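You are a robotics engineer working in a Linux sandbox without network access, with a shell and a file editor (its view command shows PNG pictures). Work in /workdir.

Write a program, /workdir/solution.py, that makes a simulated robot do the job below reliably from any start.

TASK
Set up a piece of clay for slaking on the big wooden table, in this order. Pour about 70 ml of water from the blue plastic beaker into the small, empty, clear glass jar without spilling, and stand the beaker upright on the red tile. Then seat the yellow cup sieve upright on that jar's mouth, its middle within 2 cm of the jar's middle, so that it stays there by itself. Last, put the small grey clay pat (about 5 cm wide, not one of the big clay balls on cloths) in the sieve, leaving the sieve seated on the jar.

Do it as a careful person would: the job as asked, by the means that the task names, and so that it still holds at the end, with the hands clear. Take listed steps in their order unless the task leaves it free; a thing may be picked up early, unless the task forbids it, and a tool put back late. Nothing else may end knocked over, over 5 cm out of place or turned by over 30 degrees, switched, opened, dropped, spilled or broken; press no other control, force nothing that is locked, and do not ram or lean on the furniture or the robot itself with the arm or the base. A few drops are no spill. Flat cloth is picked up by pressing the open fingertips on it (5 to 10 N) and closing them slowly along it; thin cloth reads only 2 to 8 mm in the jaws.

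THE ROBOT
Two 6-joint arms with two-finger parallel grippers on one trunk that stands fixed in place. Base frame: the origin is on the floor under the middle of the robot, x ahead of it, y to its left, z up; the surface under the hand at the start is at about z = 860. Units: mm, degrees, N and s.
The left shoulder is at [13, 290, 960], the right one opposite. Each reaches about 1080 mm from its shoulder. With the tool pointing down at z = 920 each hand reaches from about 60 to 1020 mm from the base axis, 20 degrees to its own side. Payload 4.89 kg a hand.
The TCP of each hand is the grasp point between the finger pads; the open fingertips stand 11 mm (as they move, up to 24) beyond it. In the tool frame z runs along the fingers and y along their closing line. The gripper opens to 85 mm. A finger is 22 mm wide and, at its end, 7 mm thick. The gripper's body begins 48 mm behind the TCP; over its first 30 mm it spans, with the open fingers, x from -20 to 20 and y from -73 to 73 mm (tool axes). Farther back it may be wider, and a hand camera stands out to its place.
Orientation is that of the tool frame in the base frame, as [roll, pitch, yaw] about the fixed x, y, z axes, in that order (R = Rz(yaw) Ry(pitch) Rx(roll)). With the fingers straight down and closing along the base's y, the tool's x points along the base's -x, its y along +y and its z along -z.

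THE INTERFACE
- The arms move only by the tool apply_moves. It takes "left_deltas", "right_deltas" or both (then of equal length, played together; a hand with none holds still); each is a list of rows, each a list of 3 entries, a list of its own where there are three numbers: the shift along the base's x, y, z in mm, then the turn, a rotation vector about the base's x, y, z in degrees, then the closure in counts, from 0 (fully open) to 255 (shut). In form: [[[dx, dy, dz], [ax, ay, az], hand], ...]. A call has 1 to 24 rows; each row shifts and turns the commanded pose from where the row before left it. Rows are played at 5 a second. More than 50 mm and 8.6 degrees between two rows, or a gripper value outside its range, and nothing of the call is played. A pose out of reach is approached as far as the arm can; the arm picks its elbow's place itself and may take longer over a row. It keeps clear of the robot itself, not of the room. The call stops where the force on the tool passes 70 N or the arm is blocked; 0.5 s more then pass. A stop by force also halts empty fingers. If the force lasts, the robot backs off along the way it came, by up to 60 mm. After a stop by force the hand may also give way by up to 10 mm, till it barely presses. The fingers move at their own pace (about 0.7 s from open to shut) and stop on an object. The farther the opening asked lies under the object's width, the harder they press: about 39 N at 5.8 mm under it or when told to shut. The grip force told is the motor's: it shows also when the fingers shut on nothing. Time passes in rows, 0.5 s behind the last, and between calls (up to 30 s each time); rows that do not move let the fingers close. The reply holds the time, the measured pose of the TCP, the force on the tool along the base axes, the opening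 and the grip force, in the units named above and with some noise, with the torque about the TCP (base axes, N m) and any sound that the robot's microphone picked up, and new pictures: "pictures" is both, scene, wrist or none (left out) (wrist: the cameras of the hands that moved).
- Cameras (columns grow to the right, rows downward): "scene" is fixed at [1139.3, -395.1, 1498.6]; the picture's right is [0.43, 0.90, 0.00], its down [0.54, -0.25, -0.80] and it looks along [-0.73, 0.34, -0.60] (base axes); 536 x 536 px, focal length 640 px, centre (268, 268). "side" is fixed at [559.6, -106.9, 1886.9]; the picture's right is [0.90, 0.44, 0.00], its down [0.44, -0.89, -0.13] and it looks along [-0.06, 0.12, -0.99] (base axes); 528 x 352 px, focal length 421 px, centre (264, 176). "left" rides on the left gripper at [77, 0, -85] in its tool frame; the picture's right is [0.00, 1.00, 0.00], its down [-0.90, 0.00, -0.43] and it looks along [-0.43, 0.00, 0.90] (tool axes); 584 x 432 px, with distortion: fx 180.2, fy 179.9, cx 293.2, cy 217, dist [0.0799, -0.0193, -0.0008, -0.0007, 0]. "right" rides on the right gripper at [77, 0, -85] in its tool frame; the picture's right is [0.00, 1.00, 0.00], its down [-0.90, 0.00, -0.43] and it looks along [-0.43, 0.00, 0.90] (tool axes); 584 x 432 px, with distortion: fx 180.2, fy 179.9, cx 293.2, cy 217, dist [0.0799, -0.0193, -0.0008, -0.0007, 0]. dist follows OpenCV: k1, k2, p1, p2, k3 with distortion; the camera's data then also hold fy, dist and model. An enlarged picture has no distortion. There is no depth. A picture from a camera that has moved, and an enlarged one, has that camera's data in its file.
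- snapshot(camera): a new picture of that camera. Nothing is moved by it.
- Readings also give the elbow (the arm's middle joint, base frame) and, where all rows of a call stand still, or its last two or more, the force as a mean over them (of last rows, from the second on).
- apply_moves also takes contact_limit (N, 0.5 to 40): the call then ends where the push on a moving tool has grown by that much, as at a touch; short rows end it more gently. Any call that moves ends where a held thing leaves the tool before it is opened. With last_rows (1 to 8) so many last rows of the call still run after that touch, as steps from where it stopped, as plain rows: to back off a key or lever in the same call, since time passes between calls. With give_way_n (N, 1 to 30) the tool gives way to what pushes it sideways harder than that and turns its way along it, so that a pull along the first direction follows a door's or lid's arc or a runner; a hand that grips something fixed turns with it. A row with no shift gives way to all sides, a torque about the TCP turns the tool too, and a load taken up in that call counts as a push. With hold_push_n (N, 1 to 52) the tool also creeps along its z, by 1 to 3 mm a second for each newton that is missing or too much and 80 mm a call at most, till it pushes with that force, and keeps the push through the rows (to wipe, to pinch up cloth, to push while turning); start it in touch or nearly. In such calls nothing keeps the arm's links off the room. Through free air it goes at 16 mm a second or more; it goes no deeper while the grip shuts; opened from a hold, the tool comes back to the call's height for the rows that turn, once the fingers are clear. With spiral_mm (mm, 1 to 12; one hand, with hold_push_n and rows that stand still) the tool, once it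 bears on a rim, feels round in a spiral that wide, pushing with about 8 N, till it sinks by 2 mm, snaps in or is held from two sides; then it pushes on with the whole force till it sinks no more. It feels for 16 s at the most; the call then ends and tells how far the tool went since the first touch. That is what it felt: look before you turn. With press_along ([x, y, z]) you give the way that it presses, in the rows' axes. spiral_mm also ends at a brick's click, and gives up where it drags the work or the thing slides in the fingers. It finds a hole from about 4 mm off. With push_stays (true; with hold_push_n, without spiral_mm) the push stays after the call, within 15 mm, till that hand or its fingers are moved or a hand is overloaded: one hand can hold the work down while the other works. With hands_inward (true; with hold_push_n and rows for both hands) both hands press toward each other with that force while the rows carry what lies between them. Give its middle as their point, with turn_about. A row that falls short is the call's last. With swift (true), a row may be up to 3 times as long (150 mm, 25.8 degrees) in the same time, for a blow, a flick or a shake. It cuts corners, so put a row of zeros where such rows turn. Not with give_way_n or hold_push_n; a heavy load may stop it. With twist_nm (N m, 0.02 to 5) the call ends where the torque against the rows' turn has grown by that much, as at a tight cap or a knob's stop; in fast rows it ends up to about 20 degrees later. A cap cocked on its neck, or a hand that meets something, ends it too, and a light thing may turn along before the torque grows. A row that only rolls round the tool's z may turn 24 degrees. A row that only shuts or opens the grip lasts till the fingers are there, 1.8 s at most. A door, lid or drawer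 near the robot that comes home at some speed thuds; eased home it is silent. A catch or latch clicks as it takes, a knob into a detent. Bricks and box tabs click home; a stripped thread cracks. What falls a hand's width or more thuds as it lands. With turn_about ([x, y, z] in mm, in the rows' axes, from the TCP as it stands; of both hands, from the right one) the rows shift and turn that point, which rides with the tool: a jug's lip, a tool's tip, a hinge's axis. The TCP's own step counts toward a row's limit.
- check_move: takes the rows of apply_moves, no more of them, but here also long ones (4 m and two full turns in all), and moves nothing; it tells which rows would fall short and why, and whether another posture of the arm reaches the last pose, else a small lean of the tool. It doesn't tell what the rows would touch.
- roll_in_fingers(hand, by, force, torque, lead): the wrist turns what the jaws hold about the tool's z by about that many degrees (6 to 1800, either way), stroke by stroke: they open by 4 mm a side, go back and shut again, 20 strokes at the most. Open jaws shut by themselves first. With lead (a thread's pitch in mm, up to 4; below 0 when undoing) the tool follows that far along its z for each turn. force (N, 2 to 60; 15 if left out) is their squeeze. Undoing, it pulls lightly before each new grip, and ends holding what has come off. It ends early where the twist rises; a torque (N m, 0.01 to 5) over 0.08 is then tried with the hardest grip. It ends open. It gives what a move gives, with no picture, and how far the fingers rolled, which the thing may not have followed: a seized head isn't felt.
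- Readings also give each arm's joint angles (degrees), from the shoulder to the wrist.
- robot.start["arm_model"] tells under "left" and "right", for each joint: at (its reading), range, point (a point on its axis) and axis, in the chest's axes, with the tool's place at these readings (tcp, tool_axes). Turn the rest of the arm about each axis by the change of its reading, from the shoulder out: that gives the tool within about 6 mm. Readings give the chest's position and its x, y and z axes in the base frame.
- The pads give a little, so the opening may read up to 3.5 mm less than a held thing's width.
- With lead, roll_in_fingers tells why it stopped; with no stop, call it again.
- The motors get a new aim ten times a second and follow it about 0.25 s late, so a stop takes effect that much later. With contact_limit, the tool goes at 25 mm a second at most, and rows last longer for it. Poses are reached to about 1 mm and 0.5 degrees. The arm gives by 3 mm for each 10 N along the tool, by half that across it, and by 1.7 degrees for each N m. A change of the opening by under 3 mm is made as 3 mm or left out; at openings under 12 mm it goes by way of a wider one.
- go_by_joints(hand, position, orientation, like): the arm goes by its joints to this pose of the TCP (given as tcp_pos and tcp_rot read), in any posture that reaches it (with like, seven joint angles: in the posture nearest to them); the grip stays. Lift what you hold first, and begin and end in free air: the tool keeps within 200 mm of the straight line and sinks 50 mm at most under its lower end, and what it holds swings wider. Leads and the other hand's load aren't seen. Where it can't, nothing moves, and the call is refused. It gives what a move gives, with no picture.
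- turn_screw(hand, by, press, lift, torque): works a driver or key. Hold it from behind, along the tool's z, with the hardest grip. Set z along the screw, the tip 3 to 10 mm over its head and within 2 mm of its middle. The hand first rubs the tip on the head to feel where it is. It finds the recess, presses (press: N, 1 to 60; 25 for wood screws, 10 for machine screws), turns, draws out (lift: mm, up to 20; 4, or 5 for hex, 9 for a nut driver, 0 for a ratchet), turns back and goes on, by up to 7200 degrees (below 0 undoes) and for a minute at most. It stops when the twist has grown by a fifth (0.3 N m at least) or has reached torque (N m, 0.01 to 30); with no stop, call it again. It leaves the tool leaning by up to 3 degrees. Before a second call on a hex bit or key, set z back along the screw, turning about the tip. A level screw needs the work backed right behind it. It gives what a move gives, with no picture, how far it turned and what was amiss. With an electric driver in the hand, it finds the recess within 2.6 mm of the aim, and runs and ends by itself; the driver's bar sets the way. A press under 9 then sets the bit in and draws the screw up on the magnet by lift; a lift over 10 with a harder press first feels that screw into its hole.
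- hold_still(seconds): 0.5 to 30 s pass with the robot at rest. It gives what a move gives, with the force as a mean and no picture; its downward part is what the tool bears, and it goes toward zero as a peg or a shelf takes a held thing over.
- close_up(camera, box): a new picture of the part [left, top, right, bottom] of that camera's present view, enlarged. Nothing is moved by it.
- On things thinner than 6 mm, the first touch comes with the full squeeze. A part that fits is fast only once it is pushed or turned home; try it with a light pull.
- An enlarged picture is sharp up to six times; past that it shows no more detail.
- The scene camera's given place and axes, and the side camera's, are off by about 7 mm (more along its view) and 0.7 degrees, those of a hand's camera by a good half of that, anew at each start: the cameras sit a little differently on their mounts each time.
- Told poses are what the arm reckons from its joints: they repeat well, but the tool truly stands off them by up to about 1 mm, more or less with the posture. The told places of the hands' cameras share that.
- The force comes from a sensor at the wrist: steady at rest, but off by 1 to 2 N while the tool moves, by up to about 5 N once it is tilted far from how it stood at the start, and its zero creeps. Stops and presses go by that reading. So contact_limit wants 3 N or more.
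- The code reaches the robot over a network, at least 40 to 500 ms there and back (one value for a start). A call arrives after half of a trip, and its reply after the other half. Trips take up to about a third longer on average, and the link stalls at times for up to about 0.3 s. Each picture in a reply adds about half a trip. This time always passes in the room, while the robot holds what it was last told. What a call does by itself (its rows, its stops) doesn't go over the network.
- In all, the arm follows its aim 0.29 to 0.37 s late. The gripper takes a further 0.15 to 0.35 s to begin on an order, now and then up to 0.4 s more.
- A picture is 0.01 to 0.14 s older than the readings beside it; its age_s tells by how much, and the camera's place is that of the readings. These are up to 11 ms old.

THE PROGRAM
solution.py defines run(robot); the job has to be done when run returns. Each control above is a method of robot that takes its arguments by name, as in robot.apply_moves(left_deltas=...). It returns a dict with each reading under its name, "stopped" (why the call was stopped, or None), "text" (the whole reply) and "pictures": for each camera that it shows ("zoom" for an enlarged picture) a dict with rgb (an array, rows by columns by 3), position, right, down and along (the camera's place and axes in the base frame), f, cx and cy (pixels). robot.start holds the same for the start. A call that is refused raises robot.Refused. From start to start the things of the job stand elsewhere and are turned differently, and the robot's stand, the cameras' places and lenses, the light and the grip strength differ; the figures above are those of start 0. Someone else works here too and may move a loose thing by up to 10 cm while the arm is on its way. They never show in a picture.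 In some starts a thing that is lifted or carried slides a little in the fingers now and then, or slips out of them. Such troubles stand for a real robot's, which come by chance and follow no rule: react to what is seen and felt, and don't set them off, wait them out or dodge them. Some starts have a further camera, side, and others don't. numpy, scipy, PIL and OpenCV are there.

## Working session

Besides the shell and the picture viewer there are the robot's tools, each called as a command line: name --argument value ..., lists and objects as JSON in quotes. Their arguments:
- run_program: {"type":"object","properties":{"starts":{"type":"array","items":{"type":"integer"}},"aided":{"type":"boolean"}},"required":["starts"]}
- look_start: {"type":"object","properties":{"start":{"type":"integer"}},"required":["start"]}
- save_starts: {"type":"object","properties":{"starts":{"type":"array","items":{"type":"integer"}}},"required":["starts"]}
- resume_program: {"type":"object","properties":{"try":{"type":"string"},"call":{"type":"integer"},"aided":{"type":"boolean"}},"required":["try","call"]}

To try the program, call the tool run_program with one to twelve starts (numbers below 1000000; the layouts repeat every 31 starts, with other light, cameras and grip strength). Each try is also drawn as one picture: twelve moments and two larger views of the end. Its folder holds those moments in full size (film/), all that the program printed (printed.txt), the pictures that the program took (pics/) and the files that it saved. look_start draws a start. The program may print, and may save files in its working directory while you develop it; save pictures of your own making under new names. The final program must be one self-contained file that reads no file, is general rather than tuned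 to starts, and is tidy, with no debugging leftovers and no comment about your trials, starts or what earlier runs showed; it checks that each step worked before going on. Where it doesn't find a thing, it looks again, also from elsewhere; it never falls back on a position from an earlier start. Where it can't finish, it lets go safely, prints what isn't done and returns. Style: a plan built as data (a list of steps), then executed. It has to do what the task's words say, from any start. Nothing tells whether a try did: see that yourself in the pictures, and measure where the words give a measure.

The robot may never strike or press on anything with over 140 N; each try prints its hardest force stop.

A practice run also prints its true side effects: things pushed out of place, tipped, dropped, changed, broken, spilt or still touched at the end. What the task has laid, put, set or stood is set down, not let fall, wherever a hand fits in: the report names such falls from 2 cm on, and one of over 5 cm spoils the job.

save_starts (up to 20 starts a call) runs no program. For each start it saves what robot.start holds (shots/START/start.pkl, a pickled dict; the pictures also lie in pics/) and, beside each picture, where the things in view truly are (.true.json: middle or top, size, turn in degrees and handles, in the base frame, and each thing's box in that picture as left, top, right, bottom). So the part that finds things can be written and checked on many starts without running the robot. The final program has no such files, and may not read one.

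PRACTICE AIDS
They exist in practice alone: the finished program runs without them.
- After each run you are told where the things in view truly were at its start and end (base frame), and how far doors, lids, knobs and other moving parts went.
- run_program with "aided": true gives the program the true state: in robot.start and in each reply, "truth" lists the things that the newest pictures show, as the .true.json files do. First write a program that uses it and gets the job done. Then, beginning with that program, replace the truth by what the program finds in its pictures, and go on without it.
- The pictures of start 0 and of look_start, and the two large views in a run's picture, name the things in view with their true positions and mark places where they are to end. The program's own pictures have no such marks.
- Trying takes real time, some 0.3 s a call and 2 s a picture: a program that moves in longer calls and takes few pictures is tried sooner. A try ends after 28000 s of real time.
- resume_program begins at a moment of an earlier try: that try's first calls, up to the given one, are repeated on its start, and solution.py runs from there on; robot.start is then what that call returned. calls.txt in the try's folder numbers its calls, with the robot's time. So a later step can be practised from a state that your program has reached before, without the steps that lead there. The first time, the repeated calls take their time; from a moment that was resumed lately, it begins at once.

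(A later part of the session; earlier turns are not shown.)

```bash
cd /workdir && cat src/f_job.py
```

```text
# -------------------------------------------------------------------------------------------- the job

# Poses of the right hand as (x, y, z, heading, pitch); the left hand uses their mirror images.
PARKING = (468, -610, 1230, 160, 0)
SWEEP = ((470, -470, 1230, 180, 0), (380, -30, 1200, 180, 0), (600, -130, 1180, 270, 0),
         (700, -100, 1150, 180, 15), (600, 20, 1150, 90, 0))
HEADINGS = range(0, 360, 15)

# ways: (cost, the point of the thing aimed at, how far the TCP stays behind it, roll, pitch)
# opening: on the way in; widths: what the jaws read on the thing; release: by how much they open to let go
# tips: by how much the thing may be tipped when it is put down
Grip = namedtuple("Grip", "ways opening widths release tips")
GRIPS = {
    "beaker": Grip([(0, (-8, 0, 64), 0, 0, -50)], 85, (66, 82), 20, (0,)),
    "sieve": Grip([(0, (0, side * 44.5, 48), 0, -side * 13.2, 0) for side in (1, -1)], 36, (1.2, 9), 26, (0,)),
    "pat": Grip([(abs(pitch) / 3, (0, 0, 14), 15, 0, pitch) for pitch in (10, -10, 22, -22)],
                80, (42, 60), 5, (0, 12, -12)),
}
# The height of a thing's foot over the foot of what bears it.
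SEATS = {"tile": 9.0, "jar": 58.0, "sieve": 4.0}
# Open fingers wedge in the sieve's cone unless they let go of the pat this far over the mesh.
PAT_CLEARANCE = 26.0
# A pour is stopped with the water this high over the lip, and accepted this far short of the dose.
POUR_HEAD = 3.8
DOSE_SLACK = 7.0


class Job:
    def __init__(self, robot):
        self.room = Room()
        self.places = self.room.places
        self.hand, self.idle = Hand(robot, "right", self.room), Hand(robot, "left", self.room)
        self.hand.other, self.idle.other = self.idle, self.hand
        for hand in (self.hand, self.idle):
            self.room.carve(View(robot.start["pictures"][hand.name], hand.mount))
        self.room.settle()
        self.view = None
        self.held = self.hold = self.origin = None
        self.water = self.water_at_first = None

    # Looking

    def sweep(self):
        """Park the idle arm, look over the whole table and calibrate the working hand's camera on its grain."""
        def go(hand, x, y, z, heading, pitch):
            hand.travel(hand.arm.pose([x, y * hand.arm.side, z], heading * hand.arm.side, 0, pitch))

        go(self.idle, *PARKING)
        views = []
        for station in SWEEP:
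            go(self.hand, *station)
            views.append(self.hand.look())
        self.hand.mount, matches = mount_error(views)
        if matches < 100:
            raise Setback("the table's grain does not show")
        for view in views:
            self.room.carve(view)
        self.room.settle()
        return views

    def survey(self):
        views = self.sweep()
        for name in PROFILES:
            self.search(name, views)
        self.room.settle()

    def search(self, name, views):
        """Try the likeliest places on the whole table."""
        if not any(self.inspect(name, guess) for guess in candidates(views, name, np.array([560, 0, TABLE]), 460)):
            raise Setback(f"the {name} is not to be seen")

    def find(self, name):
        """Find a thing anew: where it was, on the table around there, or anywhere."""
        place = self.places[name]
        if self.inspect(name, place) or place[2] > TABLE + 2 and self.inspect(name, np.r_[place[:2], TABLE, 0, 0]):
            return
        if self.held:
            self.put_back()
        self.search(name, self.sweep())
        raise Setback(f"the {name} had gone from its place")

    def inspect(self, name, guess):
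        """Look for a thing near a guess from close by, from up to three sides."""
        middle = guess[:3] + HEIGHT[name] * UP
        leans = [self.upright_lean()] if self.held else [(0, 0), (0, 15), (0, 30)]
        options = [(abs(lean[1]) / 3 + cost, self.hand.arm.pose_of(middle - axes @ aim, axes)[None], heading)
                   for lean in leans for heading in HEADINGS for axes in [tool_axes([0, 0, 0, heading, *lean])]
                   for cost, aim in ((0, (35, 0, 220)), (8, (35, 80, 180)), (8, (35, -80, 180)))]
        for attempt in range(3):
            try:
                path, used = self.hand.choose(options)
            except NoWay:
                if attempt:
                    break
                raise
            self.hand.travel(path[0])
            if self.spot(name, guess):
                return True
            options = [option for option in options if bearing(option[2]) @ bearing(used) < 0.8]
        return False

    def spot(self, name, guess):
        """Whether the camera shows the thing near a guess from where it is; if so, its place is noted."""
        view = self.hand.look()
        for rough in candidates([view], name, guess[:3], 140):
            self.view = self.close_up(view, name, rough)
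            place, share = measure(self.view, name, rough, STANDING)
            if share > 0.6:
                self.places[name] = place
                return True
        return False

    def close_up(self, view, name, place):
        margin = 14 if self.held == name else 25
        return self.hand.zoom(view, placed(np.vstack([ring(r + margin, z) for r, z in PROFILES[name]]), place))

    def still_there(self, name):
        """Whether what shows of a thing beside the held one is where it was last seen."""
        view, place = self.hand.look(), self.places[name]
        cover = cv2.convexHull(view.project(placed(body_points(self.held), self.held_place())).astype(np.float32))
        rim = view.project(placed(ring(RADIUS[name], HEIGHT[name]), place))
        shown = np.mean([cv2.pointPolygonTest(cover, pixel, False) < 0 for pixel in rim.tolist()])
        if shown < 0.3:
            return True
        seen, share = measure(self.close_up(view, name, place), name, place, STANDING)
        return share > 0.3 * shown and np.linalg.norm(seen - place) < 5

    # Holding

    def held_place(self):
        position, axes = self.hand.frame
        return np.r_[position + axes @ self.hold[0], swing(UP, axes @ self.hold[1])[:2]]

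    def note_hold(self, place):
        """Remember how the held thing sits in the tool, and cover it with balls for the path planning."""
        position, axes = self.hand.frame
        self.hold = (place[:3] - position) @ axes, turn([*place[3:5], 0])[:, 2] @ axes
        radii, heights = np.transpose(PROFILES[self.held])
        shell = np.vstack([ring(np.interp(z, heights, radii) - 4, z, 12) for z in np.linspace(6, heights[-1] - 6, 4)])
        self.hand.load = np.c_[(placed(shell, place) - position) @ axes, np.full(len(shell), 8.0)]

    def drop_hold(self, foot):
        self.places[self.held] = np.r_[foot, 0, 0]
        self.held, self.hand.load = None, np.zeros((0, 4))

    def check_hold(self):
        """Make sure that the thing is still held, and measure how it sits in the fingers by now."""
        place, share = self.held_place(), 0.0
        if self.held == "beaker":
            place, share, self.water = gauge(self.close_up(self.hand.look(), "beaker", place), place)
        elif self.held == "sieve":
            place, share = measure(self.close_up(self.hand.look(), "sieve", place), "sieve", place, LOOSE)
        low, high = GRIPS[self.held].widths
        if share > 0.55:
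            self.note_hold(place)
        elif not low < self.hand.reading("finger_gap") < high:
            name = self.held
            self.drop_hold(np.r_[self.held_place()[:2], TABLE])
            raise Setback(f"the {name} is not in the fingers")

    def upright_lean(self):
        """The tool's roll and pitch at which the held thing is upright."""
        position, axes = self.hand.frame
        return self.hand.arm.pose_of(position, turn(swing(axes @ self.hold[1], UP)) @ axes)[4:]

    # Picking up and putting down

    def take(self, name):
        """Pick a thing up, looking at it anew on the way in."""
        if self.held == name:
            return
        hand, grip = self.hand, GRIPS[name]

        def grasp(heading, way):
            _, point, behind, roll, pitch = way
            aim = self.places[name][:3] + turn(heading * UP) @ point
            return backed(hand.arm.pose(aim, heading, roll, pitch), behind)

        def approach(heading, way):
            pose = grasp(heading, way)
            return line(backed(pose, 100), pose, shifted(pose, 50 * UP))

        def close_in():
            path, choice = hand.choose([(way[0], approach(heading, way), (heading, way))
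                                        for way in grip.ways for heading in HEADINGS], [name])
            hand.travel(path[0])
            for distance in (45, 30):
                expected = self.places[name]
                if not self.spot(name, expected):
                    hand.back_off()
                    self.find(name)
                    return False
                if np.linalg.norm(self.places[name] - expected) > 12:
                    hand.back_off()
                    return False
                hand.move(backed(grasp(*choice), distance), hand.SLOW)
            if hand.feel(grasp(*choice), hand.SLOW, 10) > 4:
                raise Setback(f"the fingers met something on the way to the {name}")
            return True

        hand.grip(grip.opening)
        if not any(close_in() for _ in range(5)):
            raise Setback(f"the {name} does not stay where it was seen")
        hand.grip(0)
        self.held, self.origin = name, self.places.pop(name)
        self.note_hold(self.origin)
        hand.move(shifted(hand.pose, 30 * UP), hand.SLOW)
        self.check_hold()

    def set_down(self, foot, base=None):
        """Lower the held thing until it stands on a spot, let go and draw back."""
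        hand, name, grip = self.hand, self.held, GRIPS[self.held]
        near = [base, "jar"] if base == "sieve" else [base]
        middle = foot + (HEIGHT[name] / 2 + (PAT_CLEARANCE if base == "sieve" else 0)) * UP

        def seated(heading, tip, lean):
            axes = tool_axes([0, 0, 0, heading, lean[0], lean[1] + tip])
            return hand.arm.pose_of(middle - axes @ (self.hold[0] + self.hold[1] * HEIGHT[name] / 2), axes)

        def descent(heading, tip, lean):
            pose = seated(heading, tip, lean)
            return line(shifted(pose, 55 * UP), pose, backed(pose, 70))

        lean = self.upright_lean()
        path, choice = hand.choose([(abs(tip) / 2, descent(heading, tip, lean), (heading, tip))
                                    for tip in grip.tips for heading in HEADINGS], near)
        hand.travel(path[0], near)
        if base and not self.still_there(base):
            raise Setback(f"the {base} has moved")
        self.check_hold()
        goal = seated(*choice, self.upright_lean())
        hand.move(shifted(goal, 25 * UP), hand.SLOW)
        if base == "sieve":
            off = hand.feel(goal, hand.GENTLE, 4)
        else:
            off = hand.feel(shifted(goal, 5 * UP), hand.GENTLE, 4)
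            off = off + 5 if off > 2 else hand.feel(shifted(goal, -6 * UP), hand.CREEP, 3) - 6
        if not -5 < off < 15:
            hand.move(path[0], hand.SLOW)
            raise Setback(f"the {name} does not come to rest where it should")
        opening = min(hand.reading("finger_gap") + grip.release, 85)
        for _ in range(3):
            if hand.grip(opening) > opening - 1.5:
                break
            hand.grip(0)
            hand.move(shifted(hand.pose, 4 * UP), hand.GENTLE)
        self.drop_hold(foot)
        hand.back_off()

    def put_back(self):
        self.set_down(self.origin[:3])

    def rests_on(self, name, base):
        """Whether a fresh look shows the one thing seated on the other."""
        seat = self.places[base] + np.r_[SEATS[base] * UP, 0, 0]
        if self.held or np.linalg.norm((self.places[name] - seat)[:2]) > 40:
            return False
        if name == "pat":
            return self.inspect(base, self.places[base]) and pat_share(self.view, self.places[base]) > 0.55
        if not self.inspect(name, seat):
            return False
        if name == "beaker":
            spread = np.linalg.norm(red_spots(self.view, self.places[name]) - self.places[name][:2], axis=1)
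            return len(spread) > 100 and np.percentile(spread, 99) < 78
        return np.linalg.norm((self.places[name] - seat)[:2]) < 10

    def stack(self, name, base):
        """Set one thing on another, unless it is there, and see that it stays."""
        if self.rests_on(name, base):
            return
        self.take(name)
        self.find(base)
        self.set_down(self.places[base][:3] + SEATS[base] * UP, base)
        if not self.rests_on(name, base):
            raise Setback(f"the {name} does not rest on the {base}")

    # Pouring

    def pouring_path(self, heading, skew, first, last, step=2.0):
        """Poses that tilt the beaker about its lip, held low over the jar's middle; skew turns the way it tips."""
        upright = tool_axes([0, 0, 0, heading, *self.upright_lean()])
        toward = bearing(heading + skew)
        lip = self.hold[0] + (HEIGHT["beaker"] * UP + LIP_RADIUS * toward) @ upright
        poses = []
        for tilt in np.linspace(first, last, math.ceil(abs(last - first) / step) + 1):
            angle = math.radians(tilt)
            foot_clears = HEIGHT["beaker"] * math.cos(angle) + 5 * math.sin(angle)
            wall_clears = 40.5 / math.tan(max(angle - 0.05, 0.01))
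            height = HEIGHT["jar"] + max(min(foot_clears, wall_clears), 0) + 8
            axes = turn(np.cross(UP, toward) * tilt) @ upright
            poses.append(self.hand.arm.pose_of(self.places["jar"][:3] + height * UP + 4 * toward - axes @ lip, axes))
        return np.array(poses)

    def tip_out(self, keep):
        """Pour into the jar until the beaker keeps only so much."""
        hand = self.hand
        self.find("jar")
        last = tilt_for(keep, POUR_HEAD)
        ready = tilt_for(self.water, 0) - 12
        path, choice = hand.choose([(abs(skew) / 2, self.pouring_path(heading, skew, 0, last + 3, 12), (heading, skew))
                                    for skew in (0, 25, -25, 50, -50) for heading in range(0, 360, 10)], ["jar"])
        hand.travel(shifted(path[0], 15 * UP), ["jar"])
        self.check_hold()
        hand.follow(line(hand.pose, *self.pouring_path(*choice, 0, ready)), hand.CAREFUL)
        in_place = self.still_there("jar")
        if in_place:
            hand.follow(self.pouring_path(*choice, ready, last), hand.POURING)
            hand.rest(2.0)
            hand.follow(self.pouring_path(*choice, last, ready), hand.CAREFUL)
        path = self.pouring_path(*choice, ready, 0)
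        hand.follow(line(*path, shifted(path[-1], 15 * UP)), hand.CAREFUL)
        hand.rest(1.5)

    def pour(self):
        """Pour, gauge by the beaker's level what has gone, and top up if that is too little."""
        self.take("beaker")
        for _ in range(4):
            self.check_hold()
            if self.water is None:
                self.hand.move(shifted(self.hand.pose, 30 * UP), self.hand.SLOW)
                raise Setback("the water line in the beaker does not show")
            self.water_at_first = self.water_at_first or self.water
            keep = self.water_at_first - DOSE
            if self.water < keep + DOSE_SLACK:
                return
            self.tip_out(keep)
        raise Setback("too little water has gone into the jar")

    # Recovering

    def recover(self, swap):
        """Bring the hand clear after a setback, and change hands if this one cannot reach."""
        hand = self.hand
        if self.held:
            hand.rest(1.0)
            with contextlib.suppress(Setback):
                self.check_hold()
        if self.held:
            position, heading = hand.pose[:3], hand.pose[3]
            hand.move(np.r_[position[:2], max(position[2], TABLE + 190), heading, self.upright_lean()], hand.SLOW)
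        elif hand.pose[2] < TABLE + 180:
            hand.grip(max(hand.reading("finger_gap"), 30))
            hand.back_off()
        if swap:
            self.let_go()
            self.hand, self.idle = self.idle, self.hand
            self.sweep()

    def let_go(self):
        if self.held:
            self.put_back()


Step = namedtuple("Step", "aim action things")
PLAN = [
    Step("find the things on the table", Job.survey, ()),
    Step("pour 70 ml into the jar", Job.pour, ()),
    Step("stand the beaker on the tile", Job.stack, ("beaker", "tile")),
    Step("seat the sieve on the jar", Job.stack, ("sieve", "jar")),
    Step("put the pat in the sieve", Job.stack, ("pat", "sieve")),
    Step("see that the sieve still sits on the jar", Job.stack, ("sieve", "jar")),
    Step("see that the beaker still stands on the tile", Job.stack, ("beaker", "tile")),
]
ATTEMPTS = 6


def carry_out(job, step, failures):
    """Try a step until it has checked out; returns whether it did."""
    for _ in range(ATTEMPTS):
        try:
            step.action(job, *step.things)
            return True
        except failures as setback:
            print(f"Could not yet {step.aim}: {setback}")
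            with contextlib.suppress(*failures):
                job.recover(swap=isinstance(setback, NoWay))
    return False


def run(robot):
    job, failures = Job(robot), (Setback, robot.Refused)
    for index, step in enumerate(PLAN):
        if not carry_out(job, step, failures):
            with contextlib.suppress(*failures):
                job.let_go()
            print("Not done:", "; ".join(left.aim for left in PLAN[index:]))
            return
    print(f"Done, with about {job.water_at_first - job.water:.0f} ml in the jar.")
```

```bash
cd /workdir && cat src/x_dev.py src/x_nopour.py; cat dev.py mont.py; ls runs runs/010_start4 runs/010_start4/pics | head -150
```

```text
import pickle, time
NAMES={'beaker':'empty casting beaker','jar':'slip jar','tile':'glazed tile','sieve':'cup sieve','pat':'clay pat'}
JOB=[]
def HELD(): return JOB[0].held if JOB else None
_init=Job.__init__
def init(s,r): JOB[:]=[s]; s.held=None; _init(s,r)
Job.__init__=init
TRUTH={}; LOG=[]; CLOCK=[0]
def note_truth(reply):
    CLOCK[0]=reply.get('clock',CLOCK[0])
    for t in reply.get('truth',[]) or []:
        for k,n in NAMES.items():
            if t['name']==n:
                new=np.r_[t['centre'][:2],t['foot_top_z'][0],t.get('tilt',0)]
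                if k in TRUTH and k!=HELD() and np.linalg.norm(new[:2]-TRUTH[k][:2])>8: print('   !!! MOVED',k,TRUTH[k],'->',new)
                TRUTH[k]=new
class Spy:
    def __init__(s,r): s._r=r; s.start=r.start; s.Refused=r.Refused; note_truth(r.start); s.n=0
    def __getattr__(s,k):
        f=getattr(s._r,k)
        def g(**kw):
            r=f(**kw); s.n+=1; note_truth(r)
            if r.get('stopped'): print(f'   [{s.n}] stopped:',r['stopped'])
            return r
        return g
_measure=measure
def measure(view,name,guess,spread):
    p,sh=_measure(view,name,guess,spread)
    T=TRUTH.get(name)
    print(f'   [{SPY.n} t{CLOCK[0]:.0f}] {name} {"loose" if spread is LOOSE else "stand"} share {sh:.2f} at {p.round(1)} guess-off {(guess-p)[:3].round(0)}', '' if T is None else f'ERR {(p[:3]-T[:3]).round(1)} tilt {T[3]}')
    LOG.append((SPY.n,name,guess,spread,T,JOB[0].hand.mount,view.told[0],view.focal[0],p,sh))
    return p,sh
_me=mount_error
def mount_error(views):
    m,n=_me(views); print('   mount',m.round(2),n); return m,n
_feel=Hand.feel
def feel(s,goal,pace,force):
    left=_feel(s,goal,pace,force); print('   feel left',round(left,1),'force',s.reading('ft_force'),'pose',s.pose.round(1)); return left
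Hand.feel=feel
_grip=Hand.grip
def grip(s,gap):
    g=_grip(s,gap); print('   grip',round(float(gap),1),'->',g,s.reading('grasp_force'),s.reading('ft_force')); return g
Hand.grip=grip
def scene_zoom(X,rad,cam='scene'):
    v=View(SPY.start['pictures'][cam],np.zeros(6)); u=v.project(np.array([X],float))[0]; r=v.focal[0]*rad/np.linalg.norm(X-v.position)
    H,W=v.rgb.shape[:2]
    try: SPY.close_up(camera=cam,box=[int(max(0,u[0]-r)),int(max(0,u[1]-r)),int(min(W,u[0]+r)),int(min(H,u[1]+r))])
    except Exception as e: print(e)

_gauge=gauge
def gauge(view,guess):
    p,sh,w=_gauge(view,guess); T=TRUTH.get('beaker')
    print(f'   [{SPY.n}] GAUGE {p.round(1)} share {sh:.2f} water {w if w is None else round(w,1)} moved-in-hand {(p-guess).round(1)} truth {T}'); return p,sh,w
_ps=pat_share
def pat_share(v,s):
    r=_ps(v,s); print('   pat share',round(r,2)); return r
def traced(cls,k):
    f=getattr(cls,k)
    def g(s,*a,**kw):
        print(f' > {k}',[x if isinstance(x,str) else np.round(x,1) for x in a if isinstance(x,(str,float)) ],f'[{SPY.n} t{CLOCK[0]:.0f} real {time.time()-T0:.0f}]')
        r=f(s,*a,**kw)
        if isinstance(r,(bool,np.bool_)): print(f' < {k}',r)
        return r
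    setattr(cls,k,g)
for k in ('sweep','take','set_down','rests_on','still_there','tip_out','recover','find','search'): traced(Job,k)
_choose=Hand.choose
def choose(s,options,near=()):
    p,l=_choose(s,options,near); print('   choose',s.name,l,'gap',round(s.clearance(p,near)),p[0].round(0)); return p,l
Hand.choose=choose
_run=run
def run(robot):
    global SPY,T0
    np.set_printoptions(suppress=True,linewidth=200,legacy='1.25')
    SPY=Spy(robot); T0=time.time()
    try: _run(SPY)
    finally:
        pickle.dump(LOG,open('log.pkl','wb')); print('real',round(time.time()-T0))
def _tip(self,keep):
    hand=self.hand; self.find("jar"); last=tilt_for(keep,POUR_HEAD); ready=tilt_for(self.water,0)-12
    path, choice = hand.choose([(abs(skew) / 2, self.pouring_path(heading, skew, 0, last + 3, 12), (heading, skew))
                                for skew in (0, 25, -25, 50, -50) for heading in range(0, 360, 10)], ["jar"])
    print('   V0',self.water,'ready',ready,'last',last)
    self.water_at_first+=70
Job.tip_out=_tip
import numpy as np, cv2, json, glob
from scipy import optimize, ndimage
def load(path):
    p=json.load(open(path[:-4]+'.json')); 
    for k in ('position','right','down','along','dist'):
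        if k in p: p[k]=np.array(p[k],float)
    p['rgb']=cv2.imread(path)[:,:,::-1].copy(); return p
def proj(p,X):
    d=np.asarray(X,float)-p['position']; z=d@p['along']; x=d@p['right']/z; y=d@p['down']/z
    if 'dist' in p:
        k1,k2,p1,p2,k3=p['dist']; q=x*x+y*y; k=1+q*(k1+q*(k2+q*k3))
        x,y=x*k+2*p1*x*y+p2*(q+2*x*x),y*k+p1*(q+2*y*y)+2*p2*x*y
    return np.stack([p['cx']+p['f']*x,p['cy']+p.get('fy',p['f'])*y],-1)
def circ(c,r,z,n=180):
    a=np.linspace(0,2*np.pi,n,endpoint=False)
    return np.c_[c[0]+r*np.cos(a),c[1]+r*np.sin(a),np.full(n,z)]
def overlay(p,c,rz,s=2,off=(0,0)):
    im=cv2.resize(p['rgb'][:,:,::-1],None,fx=s,fy=s,interpolation=cv2.INTER_CUBIC)
    for r,z in rz:
        for u in proj(p,circ(c,r,860+z,120)): cv2.circle(im,(int((u[0]+off[0])*s),int((u[1]+off[1])*s)),1,(0,0,255),-1)
    return im
import sys,cv2,numpy as np
def mont(files,out,cols,scale=1.0,labels=None):
    ims=[f if isinstance(f,np.ndarray) else cv2.imread(f) for f in files]
    ims=[cv2.resize(i,None,fx=scale,fy=scale,interpolation=cv2.INTER_AREA if scale<1 else cv2.INTER_CUBIC) for i in ims]
    h=max(i.shape[0] for i in ims); w=max(i.shape[1] for i in ims)
    rows=(len(ims)+cols-1)//cols
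    M=np.zeros((rows*h,cols*w,3),np.uint8)
    for k,i in enumerate(ims):
        r,c=divmod(k,cols); M[r*h:r*h+i.shape[0],c*w:c*w+i.shape[1]]=i
        lab=labels[k] if labels else (files[k][-28:] if isinstance(files[k],str) else str(k))
        cv2.putText(M,str(lab),(c*w+3,r*h+14),cv2.FONT_HERSHEY_SIMPLEX,0.45,(0,0,0),3)
        cv2.putText(M,str(lab),(c*w+3,r*h+14),cv2.FONT_HERSHEY_SIMPLEX,0.45,(255,255,255),1)
    cv2.imwrite(out,M)
if __name__=='__main__':
    mont(sys.argv[4:],sys.argv[1],int(sys.argv[2]),float(sys.argv[3]))
runs:
003_start1
004_start1
005_start1
006_start1
007_start0
008_start0
009_start0
010_start2
010_start3
010_start4
010_start5
010_start6
010_start7

runs/010_start4:
calls.txt
film
film.png
log.pkl
pics
printed.txt
solution.py

runs/010_start4/pics:
000_left.json
000_left.png
000_right.json
000_right.png
000_scene.json
000_scene.png
000_side.json
000_side.png
005_right.json
005_right.png
009_right.json
009_right.png
012_right.json
012_right.png
016_right.json
016_right.png
020_right.json
020_right.png
024_right.json
024_right.png
025_zoom.json
025_zoom.png
029_right.json
029_right.png
030_zoom.json
030_zoom.png
034_right.json
034_right.png
035_zoom.json
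035_zoom.png
039_right.json
039_right.png
040_zoom.json
040_zoom.png
043_right.json
043_right.png
045_zoom.json
045_zoom.png
050_right.json
050_right.png
051_zoom.json
051_zoom.png
054_right.json
054_right.png
055_zoom.json
055_zoom.png
063_right.json
063_right.png
064_zoom.json
064_zoom.png
066_right.json
066_right.png
067_zoom.json
067_zoom.png
072_right.json
072_right.png
073_zoom.json
073_zoom.png
077_right.json
077_right.png
078_zoom.json
078_zoom.png
083_right.json
083_right.png
084_zoom.json
084_zoom.png
087_right.json
087_right.png
088_zoom.json
088_zoom.png
093_right.json
093_right.png
094_zoom.json
094_zoom.png
098_right.json
098_right.png
099_zoom.json
099_zoom.png
103_right.json
103_right.png
104_zoom.json
104_zoom.png
108_right.json
108_right.png
109_zoom.json
109_zoom.png
114_right.json
114_right.png
115_zoom.json
115_zoom.png
118_right.json
118_right.png
119_zoom.json
119_zoom.png
124_right.json
124_right.png
125_zoom.json
125_zoom.png
```

```bash
cd /workdir && cut -c1-220 runs/010_start4/printed.txt | head -70; sed -n 40,62p runs/010_start4/calls.txt | cut -c1-400; python3 mont.py v/a.png 3 0.75 runs/010_start4/pics/0{50_right,51_zoom,54_right,55_zoom,63_right,64_zoom}.png
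```

```text
 > sweep [] [0 t0 real 1]
   mount [-2.    0.96  6.36 -0.01 -0.09 -0.11] 1118
 > search ['beaker'] [16 t25 real 44]
   choose right 90 gap 175 [ 606. -143. 1180.   90.    0.    0.]
   [20 t32] beaker stand share 1.00 at [ 604.4 -107.9  860.    -0.    -0. ] guess-off [-0. -0. -0.] ERR [0.4 0.1 0. ] tilt 0.0
 > search ['jar'] [20 t32 real 59]
   choose right 90 gap 124 [ 806. -151. 1138.   90.    0.    0.]
   [24 t37] jar stand share 0.96 at [ 805.8 -114.9  860.    -0.    -0. ] guess-off [ 0.  1. -0.] ERR [-0.2  0.1  0. ] tilt 0.0
 > search ['sieve'] [24 t37 real 70]
   choose right 90 gap 154 [ 454.   63. 1126.   90.    0.    0.]
   [28 t44] sieve stand share 1.00 at [450.2 100.9 860.   -0.    0. ] guess-off [-2.  5. -0.] ERR [0.2 0.9 0. ] tilt 0.0
 > search ['pat'] [28 t44 real 84]
   choose right 90 gap 125 [ 548.  -35. 1108.   90.    0.    0.]
   [32 t49] pat stand share 1.00 at [545.4  -1.1 860.   -0.   -0. ] guess-off [ 1. -1. -0.] ERR [ 0.4 -0.1  0. ] tilt 0.0
 > search ['tile'] [32 t49 real 95]
   choose right 90 gap 49 [ 336.   95. 1089.   90.    0.    0.]
   [36 t54] tile stand share 1.00 at [335.3 131.4 860.    0.    0. ] guess-off [1. 1. 0.] ERR [0.3 0.4 0. ] tilt 0.0
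 > take ['beaker'] [36 t54 real 105]
   grip 85.0 -> 85.2 0.0 [ 0.7  0.8 -0.1]
   choose right (120, (0, (-8, 0, 64), 0, 0, -50)) gap 53 [ 647. -181.  988.  120.    0.  -50.]
   [41 t60] beaker stand share 0.88 at [ 604.4 -108.2  860.    -0.    -0. ] guess-off [-6. 12. -0.] ERR [ 0.4 -0.2  0. ] tilt 0.0
   [45 t63] beaker stand share 0.88 at [ 604.8 -108.8  860.     0.     0. ] guess-off [-2.  7. -0.] ERR [ 0.8 -0.8  0. ] tilt 0.0
   feel left 0.5 force [-0.6  0.6 -0.9] pose [ 608.9 -115.6  923.5  120.     0.1  -50. ]
   grip 0.0 -> 76.5 42.8 [-0.9  0.7 -0.9]
   [52 t72] beaker stand share 0.96 at [ 604.4 -108.4  873.4   -0.     0.1] guess-off [-0. -0. 16.] ERR [ 1.4 -0.4  1.4] tilt 1.0
   [52] GAUGE [ 603.2 -109.7  873.4   -1.     1. ] share 0.96 water 114.2 moved-in-hand [ -1.2  -1.1 -16.4  -0.9   0.9] truth [ 603. -108.  872.    1.]
   [55 t74] beaker stand share 0.98 at [ 603.3 -109.7  873.5   -1.     1. ] guess-off [-0.  0. -0.] ERR [ 0.3 -1.7  1.5] tilt 1.0
   [55] GAUGE [ 603.3 -109.7  873.5   -1.     0.9] share 0.98 water 114.1 moved-in-hand [ 0.1 -0.   0.1 -0.  -0. ] truth [ 603. -108.  872.    1.]
 > find ['jar'] [55 t74 real 148]
   choose right 105 gap 111 [ 851. -301. 1031.  105.   -1.  -50.]
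   [56] stopped: stopped in row 6 (right hand): the held thing left the tool; the commanded pose is now the measured one
Could not yet pour 70 ml into the jar: stopped in row 6 (right hand): the held thing left the tool; the commanded pose is now the measured one
 > recover [] [56 t76 real 162]
   [60 t79] beaker stand share 0.81 at [653.4 -71.  860.4  -0.7   0.9] guess-off [ -0. -63.  73.] ERR [-0.6 -1.   0.4] tilt 0.0
   [60] GAUGE [653.4 -71.  860.4  -0.7   0.9] share 0.81 water None moved-in-hand [  0.3  62.6 -73.   -0.   -0. ] truth [654. -70. 860.   0.]
 > take ['beaker'] [61 t81 real 210]
   [64 t82] beaker stand share 0.78 at [654.5 -70.5 860.7  -0.2  -0. ] guess-off [ 2.  1. 38.] ERR [ 0.5 -0.5  0.7] tilt 0.0
   [64] GAUGE [654.5 -70.5 860.7  -0.2  -0. ] share 0.78 water None moved-in-hand [ -2.   -1.3 -37.6   0.    0. ] truth [654. -70. 860.   0.]
Could not yet pour 70 ml into the jar: the water line in the beaker does not show
 > recover [] [65 t85 real 234]
   [69 t88] beaker stand share 0.74 at [654.5 -70.1 860.8  -0.2  -0. ] guess-off [-0. -1. 30.] ERR [ 0.5 -0.1  0.8] tilt 0.0
   [69] GAUGE [654.5 -70.1 860.8  -0.2  -0. ] share 0.74 water None moved-in-hand [  0.2   0.5 -29.8  -0.    0. ] truth [654. -70. 860.   0.]
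 > take ['beaker'] [70 t89 real 265]
   [73 t90] beaker stand share 0.74 at [654.4 -70.2 860.8  -0.2  -0. ] guess-off [ 0.  0. -0.] ERR [ 0.4 -0.2  0.8] tilt 0.0
   [73] GAUGE [654.4 -70.2 860.8  -0.2  -0. ] share 0.74 water None moved-in-hand [-0.  -0.1  0.   0.   0. ] truth [654. -70. 860.   0.]
Could not yet pour 70 ml into the jar: the water line in the beaker does not show
 > recover [] [74 t93 real 291]
   [78 t95] beaker stand share 0.69 at [654.4 -69.9 860.7  -0.2  -0. ] guess-off [ 0. -1. 30.] ERR [0.4 0.1 0.7] tilt 0.0
   [78] GAUGE [654.4 -69.9 860.7  -0.2  -0. ] share 0.69 water None moved-in-hand [ -0.1   0.6 -30.   -0.   -0. ] truth [654. -70. 860.   0.]
 > take ['beaker'] [79 t97 real 322]
   [82 t98] beaker stand share 0.69 at [654.3 -69.1 860.3   0.5   0.2] guess-off [-1.  2.  1.] ERR [0.3 0.9 0.3] tilt 0.0
   [82] GAUGE [654.3 -69.1 860.3   0.5   0.2] share 0.69 water None moved-in-hand [ 0.7 -1.9 -1.3 -0.  -0. ] truth [654. -70. 860.   0.]
Could not yet pour 70 ml into the jar: the water line in the beaker does not show
 > recover [] [83 t100 real 344]
   [87 t103] beaker stand share 0.63 at [654.1 -69.2 860.5   0.5   0.2] guess-off [ 0.  0. 30.] ERR [0.1 0.8 0.5] tilt 0.0
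   [87] GAUGE [654.1 -69.2 860.5   0.5   0.2] share 0.63 water None moved-in-hand [ -0.   -0.3 -29.9  -0.   -0. ] truth [654. -70. 860.   0.]
 > take ['beaker'] [88 t105 real 371]
   [91 t106] beaker stand share 0.65 at [654.7 -70.  860.7  -0.2  -0. ] guess-off [ 1. -2. -1.] ERR [0.7 0.  0.7] tilt 0.0
   [91] GAUGE [654.7 -70.  860.7  -0.2  -0. ] share 0.65 water None moved-in-hand [-0.5  2.5  1.  -0.   0. ] truth [654. -70. 860.   0.]
Could not yet pour 70 ml into the jar: the water line in the beaker does not show
 > recover [] [92 t108 real 394]
   [96 t111] beaker stand share 0.58 at [654.5 -70.  861.3  -0.2  -0. ] guess-off [ 1.  1. 29.] ERR [ 0.5 -0.   1.3] tilt 0.0
   [96] GAUGE [654.5 -70.  861.3  -0.2  -0. ] share 0.58 water None moved-in-hand [ -0.6  -0.6 -29.1  -0.   -0. ] truth [654. -70. 860.   0.]
 > take ['beaker'] [97 t112 real 421]
   [100 t114] beaker stand share 0.58 at [654.5 -70.  861.   -0.2  -0. ] guess-off [-0. -0.  0.] ERR [0.5 0.  1. ] tilt 0.0
   [100] GAUGE [654.5 -70.  861.   -0.2  -0. ] share 0.58 water None moved-in-hand [ 0.   0.1 -0.2  0.  -0. ] truth [654. -70. 860.   0.]
Could not yet pour 70 ml into the jar: the water line in the beaker does not show
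 > recover [] [101 t116 real 443]
   [105 t119] beaker stand share 0.47 at [654.3 -70.3 862.4  -0.2  -0. ] guess-off [-0.  0. 29.] ERR [ 0.3 -0.3  2.4] tilt 0.0
   [105] GAUGE [654.3 -70.3 862.4  -0.2  -0. ] share 0.47 water None moved-in-hand [  0.   -0.1 -28.8  -0.   -0. ] truth [654. -70. 860.   0.]
40 59.7 s snapshot
41 59.8 s close_up
42 62.2 s apply_moves
43 63.3 s hold_still
44 63.4 s snapshot
45 63.5 s close_up
46 65.1 s apply_moves
47 67.1 s apply_moves
48 69.4 s apply_moves
49 71.2 s apply_moves
50 72.3 s hold_still
51 72.4 s snapshot
52 72.5 s close_up
53 73.8 s hold_still
54 73.9 s snapshot
55 74.0 s close_up
56 76.3 s apply_moves
57 77.9 s hold_still
58 79.0 s hold_still
59 79.0 s snapshot
60 79.1 s close_up
61 81.4 s apply_moves
62 82.5 s hold_still
```

View /workdir/v/a.png

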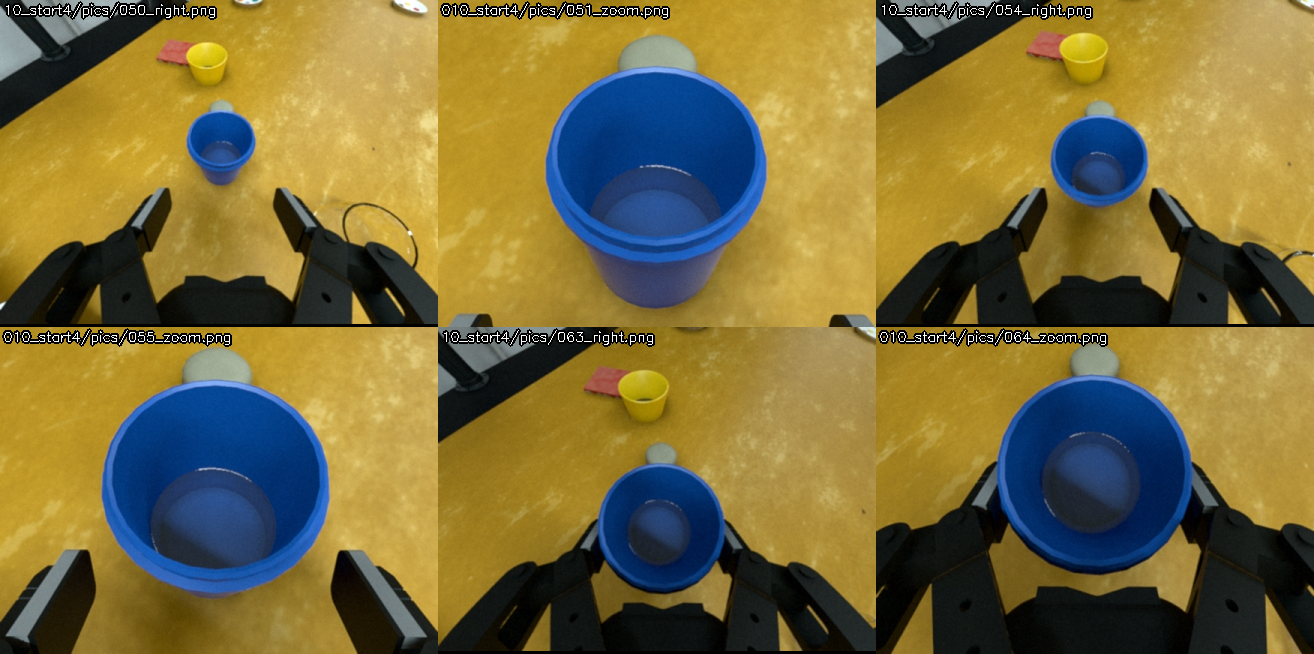

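```bash
cd /workdir && ls runs/010_start2/pics | grep png | tr '\n' ' ' ; python3 mont.py v/a.png 3 0.75 runs/010_start4/pics/0{63_right,64_zoom,72_right}.png runs/010_start2/pics/0{63_right,64_zoom,66_right}.png; grep -n "GAUGE\|grip 0\|loose" runs/010_start{2,5,6,7}/printed.txt | cut -c1-230 | head -70
```

```text
000_left.png 000_right.png 000_scene.png 000_side.png 005_right.png 009_right.png 012_right.png 016_right.png 020_right.png 024_right.png 025_zoom.png 029_right.png 030_zoom.png 034_right.png 035_zoom.png 039_right.png 040_zoom.png 043_right.png 045_zoom.png 050_right.png 051_zoom.png 054_right.png 055_zoom.png 063_right.png 064_zoom.png 066_right.png 067_zoom.png 071_right.png 072_zoom.png 074_right.png 075_zoom.png 079_right.png 080_zoom.png 083_right.png 086_right.png 087_zoom.png 097_right.png 098_zoom.png 103_right.png 104_zoom.png 107_right.png 108_zoom.png 116_right.png 117_zoom.png 120_right.png 121_zoom.png 125_right.png 126_zoom.png 128_right.png 129_zoom.png 139_right.png 140_zoom.png 144_right.png 145_zoom.png 149_right.png 150_zoom.png 158_right.png 159_zoom.png 163_right.png 164_zoom.png 172_right.png 173_zoom.png 176_right.png 177_zoom.png 181_right.png 182_zoom.png runs/010_start2/printed.txt:24:   grip 0.0 -> 76.5 24.4 [ 0.3  0.  -0.4]
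runs/010_start2/printed.txt:26:   [52] GAUGE [ 561.  -105.   889.    -0.2   -0.3] share 1.00 water 119.4 moved-in-hand [ 0.7  0.8 -0.6 -0.2 -0.3] truth [ 561. -105.  889.    0.]
runs/010_start2/printed.txt:28:   [55] GAUGE [ 561.1 -105.1  889.    -0.2   -0.3] share 1.00 water 119.2 moved-in-hand [ 0. -0. -0. -0. -0.] truth [ 561. -105.  889.    0.]
runs/010_start2/printed.txt:35:   [62] GAUGE [ 853.4 -293.2  966.7   -0.3   -0. ] share 1.00 water 118.8 moved-in-hand [-0.3 -0.   0.1 -0.   0.1] truth [ 854. -293.  967.    0.]
runs/010_start2/printed.txt:47:   [72] GAUGE [ 385.9 -110.9  923.8   -0.    -0.2] share 1.00 water 119.5 moved-in-hand [ 0.2 -0.2 -0.2 -0.1 -0.2] truth [ 386. -111.  924.    0.]
runs/010_start2/printed.txt:64:   grip 0.0 -> 4.5 21.4 [0.3 0.1 0.1]
runs/010_start2/printed.txt:65:   [97 t125] sieve loose share 0.69 at [449.6  96.3 889.4  -0.6   1.9] guess-off [-1.  3.  0.] ERR [-1.4  0.3 -0.6] tilt 1.0
runs/010_start2/printed.txt:74:   [108 t136] sieve loose share 0.65 at [ 805.2 -112.3  970.4    3.4    1. ] guess-off [ 1. -2.  3.] ERR [-0.8  1.7  2.4] tilt 4.0
runs/010_start2/printed.txt:91:   grip 0.0 -> 50.5 24.7 [-0.3  0.   0.5]
runs/010_start5/printed.txt:26:   grip 0.0 -> 77.2 19.7 [0.  0.1 2.2]
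runs/010_start5/printed.txt:28:   [56] GAUGE [ 659.2 -215.1  889.     0.    -0. ] share 0.99 water 100.0 moved-in-hand [-0.  -0.4 -0.9  0.  -0. ] truth [ 660. -215.  890.    0.]
runs/010_start5/printed.txt:30:   [59] GAUGE [ 659.4 -214.7  889.1    0.3   -0.1] share 0.99 water 101.3 moved-in-hand [ 0.2  0.3  0.   0.3 -0.1] truth [ 660. -215.  890.    0.]
runs/010_start5/printed.txt:37:   [66] GAUGE [714.3  44.9 966.2  -0.1  -0.1] share 0.96 water 100.3 moved-in-hand [ 0.6 -0.6 -0.1 -0.2  0. ] truth [714.  45. 967.   0.]
runs/010_start5/printed.txt:45:   [70] GAUGE [714.2  44.9 966.2  -0.1  -0.1] share 0.95 water 100.4 moved-in-hand [-0. -0. -0.  0.  0.] truth [714.  45. 967.   0.]
runs/010_start5/printed.txt:49:   [75] GAUGE [ 658.5 -215.4  915.2    1.     0.3] share 1.00 water 98.2 moved-in-hand [ 0.2 -0.1  0.3  1.   0.4] truth [ 659. -216.  914.    2.]
runs/010_start5/printed.txt:64:   grip 0.0 -> 76.8 19.4 [ 0.1 -0.7  0.1]
runs/010_start5/printed.txt:66:   [112] GAUGE [ 659.2 -215.7  888.9   -0.9   -0.1] share 0.97 water 96.5 moved-in-hand [-0.4 -1.8 -0.3 -1.  -0.1] truth [ 659. -215.  889.    0.]
runs/010_start5/printed.txt:75:   [123] GAUGE [260.5  82.5 924.5   0.7  -1.5] share 0.99 water 99.6 moved-in-hand [ 1.1  1.9  0.6  0.8 -1.1] truth [259.  81. 923.   1.]
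runs/010_start5/printed.txt:96:   grip 0.0 -> 76.8 19.9 [ 0.7 -0.3 -0.3]
runs/010_start5/printed.txt:98:   [152] GAUGE [258.   79.7 898.8   0.2  -0.8] share 0.93 water 100.1 moved-in-hand [ 0.6  0.4 -0.1  0.2 -0.7] truth [257.  79. 899.   0.]
runs/010_start5/printed.txt:107:   [162] GAUGE [259.2  80.4 923.9  -0.1   0.1] share 0.96 water 99.9 moved-in-hand [-0.   0.3 -0.3  0.1  0. ] truth [259.  80. 923.   1.]
runs/010_start5/printed.txt:128:   grip 0.0 -> 76.8 20.0 [ 0.  -1.3  0.5]
runs/010_start5/printed.txt:130:   [191] GAUGE [259.2  79.3 899.2   0.2  -0.8] share 0.95 water 99.8 moved-in-hand [ 0.7  0.3  0.6  0.2 -0.8] truth [258.  79. 899.   0.]
runs/010_start5/printed.txt:139:   [201] GAUGE [260.5  79.1 923.9   0.2  -1.5] share 0.99 water 99.2 moved-in-hand [ 0.8 -1.  -0.7  0.1 -1.6] truth [259.  78. 922.   1.]
runs/010_start5/printed.txt:160:   grip 0.0 -> 76.5 19.9 [-0.3 -1.2  3.6]
runs/010_start5/printed.txt:162:   [230] GAUGE [259.9  79.2 898.7  -0.2  -1.5] share 1.00 water 99.3 moved-in-hand [ 1.1 -1.   0.  -0.7 -1.5] truth [258.  78. 898.   1.]
runs/010_start5/printed.txt:171:   [240] GAUGE [260.1  80.2 923.6  -0.1   0.1] share 1.00 water 99.6 moved-in-hand [-0.3  0.1  0.1  0.1 -0. ] truth [260.  80. 923.   1.]
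runs/010_start5/printed.txt:192:   grip 0.0 -> 76.0 19.0 [ 0.7 -0.4 -0.1]
runs/010_start5/printed.txt:194:   [269] GAUGE [259.9  80.6 898.9   0.1  -0.5] share 0.88 water 99.4 moved-in-hand [-0.1  0.2  0.1  0.  -0.5] truth [259.  80. 899.   0.]
runs/010_start5/printed.txt:203:   [279] GAUGE [262.   83.8 924.1   3.3  -3. ] share 0.96 water 99.1 moved-in-hand [ 2.7  2.8 -0.3  3.1 -3.1] truth [259.  80. 920.   4.]
runs/010_start6/printed.txt:24:   grip 0.0 -> 76.3 40.5 [ 0.4  0.9 -0.4]
runs/010_start6/printed.txt:26:   [52] GAUGE [583.3   3.4 861.2  -1.    0.4] share 0.98 water 117.4 moved-in-hand [ -2.1  -1.7 -28.3  -1.1   0.5] truth [584.   4. 861.   1.]
runs/010_start6/printed.txt:28:   [55] GAUGE [583.3   3.3 861.3  -1.1   0.4] share 0.98 water 117.3 moved-in-hand [ 0.  -0.2  0.2 -0.   0. ] truth [584.   4. 861.   1.]
runs/010_start6/printed.txt:35:   [62] GAUGE [ 847.2 -292.7  939.6   -0.4   -0.1] share 0.97 water 116.4 moved-in-hand [-0.4 -0.9  0.1 -0.2 -0. ] truth [ 848. -292.  940.    0.]
runs/010_start6/printed.txt:47:   [73] GAUGE [289.9 157.1 927.    1.3   0.1] share 0.97 water 116.0 moved-in-hand [ 0.6  2.   3.   1.3 -0.1] truth [291. 156. 926.   1.]
runs/010_start6/printed.txt:64:   grip 0.0 -> 2.8 35.4 [-0.3 -0.4  0.4]
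runs/010_start6/printed.txt:65:   [98 t136] sieve loose share 0.82 at [447.2 101.8 885.2  -3.2  -2.3] guess-off [ 1. -0.  4.] ERR [ 0.2 -0.2  4.2] tilt 4.0
runs/010_start6/printed.txt:71:   [103 t142] sieve loose share 0.17 at [665.3  18.  993.9  -1.2  -0.5] guess-off [ 1. -2. -3.] ERR [  99.3 -153.   157.9] tilt 82.0
runs/010_start7/printed.txt:26:   grip 0.0 -> 76.6 35.8 [-1.7  0.7  0. ]
runs/010_start7/printed.txt:28:   [56] GAUGE [ 600.2 -119.3  889.    -0.4    0. ] share 1.00 water 98.5 moved-in-hand [ 0.9 -1.8 -0.6 -0.4 -0.1] truth [ 600. -119.  889.    0.]
runs/010_start7/printed.txt:30:   [59] GAUGE [ 600.2 -119.3  889.    -0.4    0. ] share 1.00 water 98.2 moved-in-hand [-0. -0. -0. -0.  0.] truth [ 600. -119.  889.    0.]
runs/010_start7/printed.txt:37:   [66] GAUGE [676.  111.8 970.4  -0.1  -0.1] share 1.00 water 99.6 moved-in-hand [-0.2  0.9 -0.   0.3  0.2] truth [676. 112. 971.   0.]
runs/010_start7/printed.txt:49:   [76] GAUGE [274.2   1.5 924.   -0.3  -0.7] share 1.00 water 99.3 moved-in-hand [-0.4 -0.2  0.4 -0.1 -0.6] truth [274.   2. 924.   0.]
runs/010_start7/printed.txt:70:   grip 0.0 -> 76.6 36.1 [-1.9  1.4 -1.4]
runs/010_start7/printed.txt:72:   [105] GAUGE [275.4   3.4 899.4   0.   -0.6] share 1.00 water 99.5 moved-in-hand [-0.4  0.8 -0.2  0.1 -0.5] truth [276.   3. 899.   0.]
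runs/010_start7/printed.txt:81:   [115] GAUGE [274.7   2.5 924.5  -0.   -0. ] share 1.00 water 99.2 moved-in-hand [ 0.4 -0.  -0.  -0.1 -0. ] truth [275.   2. 924.   1.]
runs/010_start7/printed.txt:102:   grip 0.0 -> 75.9 35.8 [-1.7  1.6 -1.4]
runs/010_start7/printed.txt:104:   [144] GAUGE [273.7   1.4 898.6  -0.   -0.6] share 1.00 water 99.3 moved-in-hand [ 0.4 -0.2 -0.1 -0.1 -0.5] truth [274.   2. 898.   0.]
runs/010_start7/printed.txt:113:   [154] GAUGE [273.8   2.  924.2  -0.   -0.2] share 1.00 water 99.5 moved-in-hand [ 0.1  0.3  0.1 -0.   0. ] truth [274.   2. 924.   0.]
runs/010_start7/printed.txt:134:   grip 0.0 -> 75.6 35.6 [-1.4  2.  -2.2]
runs/010_start7/printed.txt:136:   [183] GAUGE [272.6   1.7 899.1   0.   -0.5] share 1.00 water 99.4 moved-in-hand [ 0.  -0.2 -0.2 -0.  -0.4] truth [273.   2. 899.   0.]
runs/010_start7/printed.txt:145:   [193] GAUGE [273.7   2.1 924.    0.1   0. ] share 1.00 water 99.3 moved-in-hand [ 0.2  0.  -0.   0.  -0. ] truth [274.   2. 923.   1.]
runs/010_start7/printed.txt:166:   grip 0.0 -> 75.6 35.8 [-1.7  1.6 -1.6]
runs/010_start7/printed.txt:168:   [222] GAUGE [273.1   1.9 898.9   0.1  -0.6] share 1.00 water 99.4 moved-in-hand [ 0.6 -0.2 -0.1  0.  -0.5] truth [273.   2. 899.   0.]
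runs/010_start7/printed.txt:177:   [232] GAUGE [272.1   1.6 923.5   0.1   0.2] share 1.00 water 99.5 moved-in-hand [ 0.2 -0.2 -0.3  0.1 -0. ] truth [273.   2. 923.   1.]
runs/010_start7/printed.txt:198:   grip 0.0 -> 75.2 35.6 [-0.6  1.5 -2.1]
runs/010_start7/printed.txt:200:   [261] GAUGE [271.2   2.  899.7   0.   -0.5] share 1.00 water 99.4 moved-in-hand [ 0.5  0.1  0.1  0.  -0.6] truth [271.   2. 900.   0.]
runs/010_start7/printed.txt:209:   [271] GAUGE [272.3   1.5 924.4   0.1   0.2] share 1.00 water 99.5 moved-in-hand [-0.3  0.1  0.3 -0.  -0. ] truth [273.   1. 923.   1.]
```

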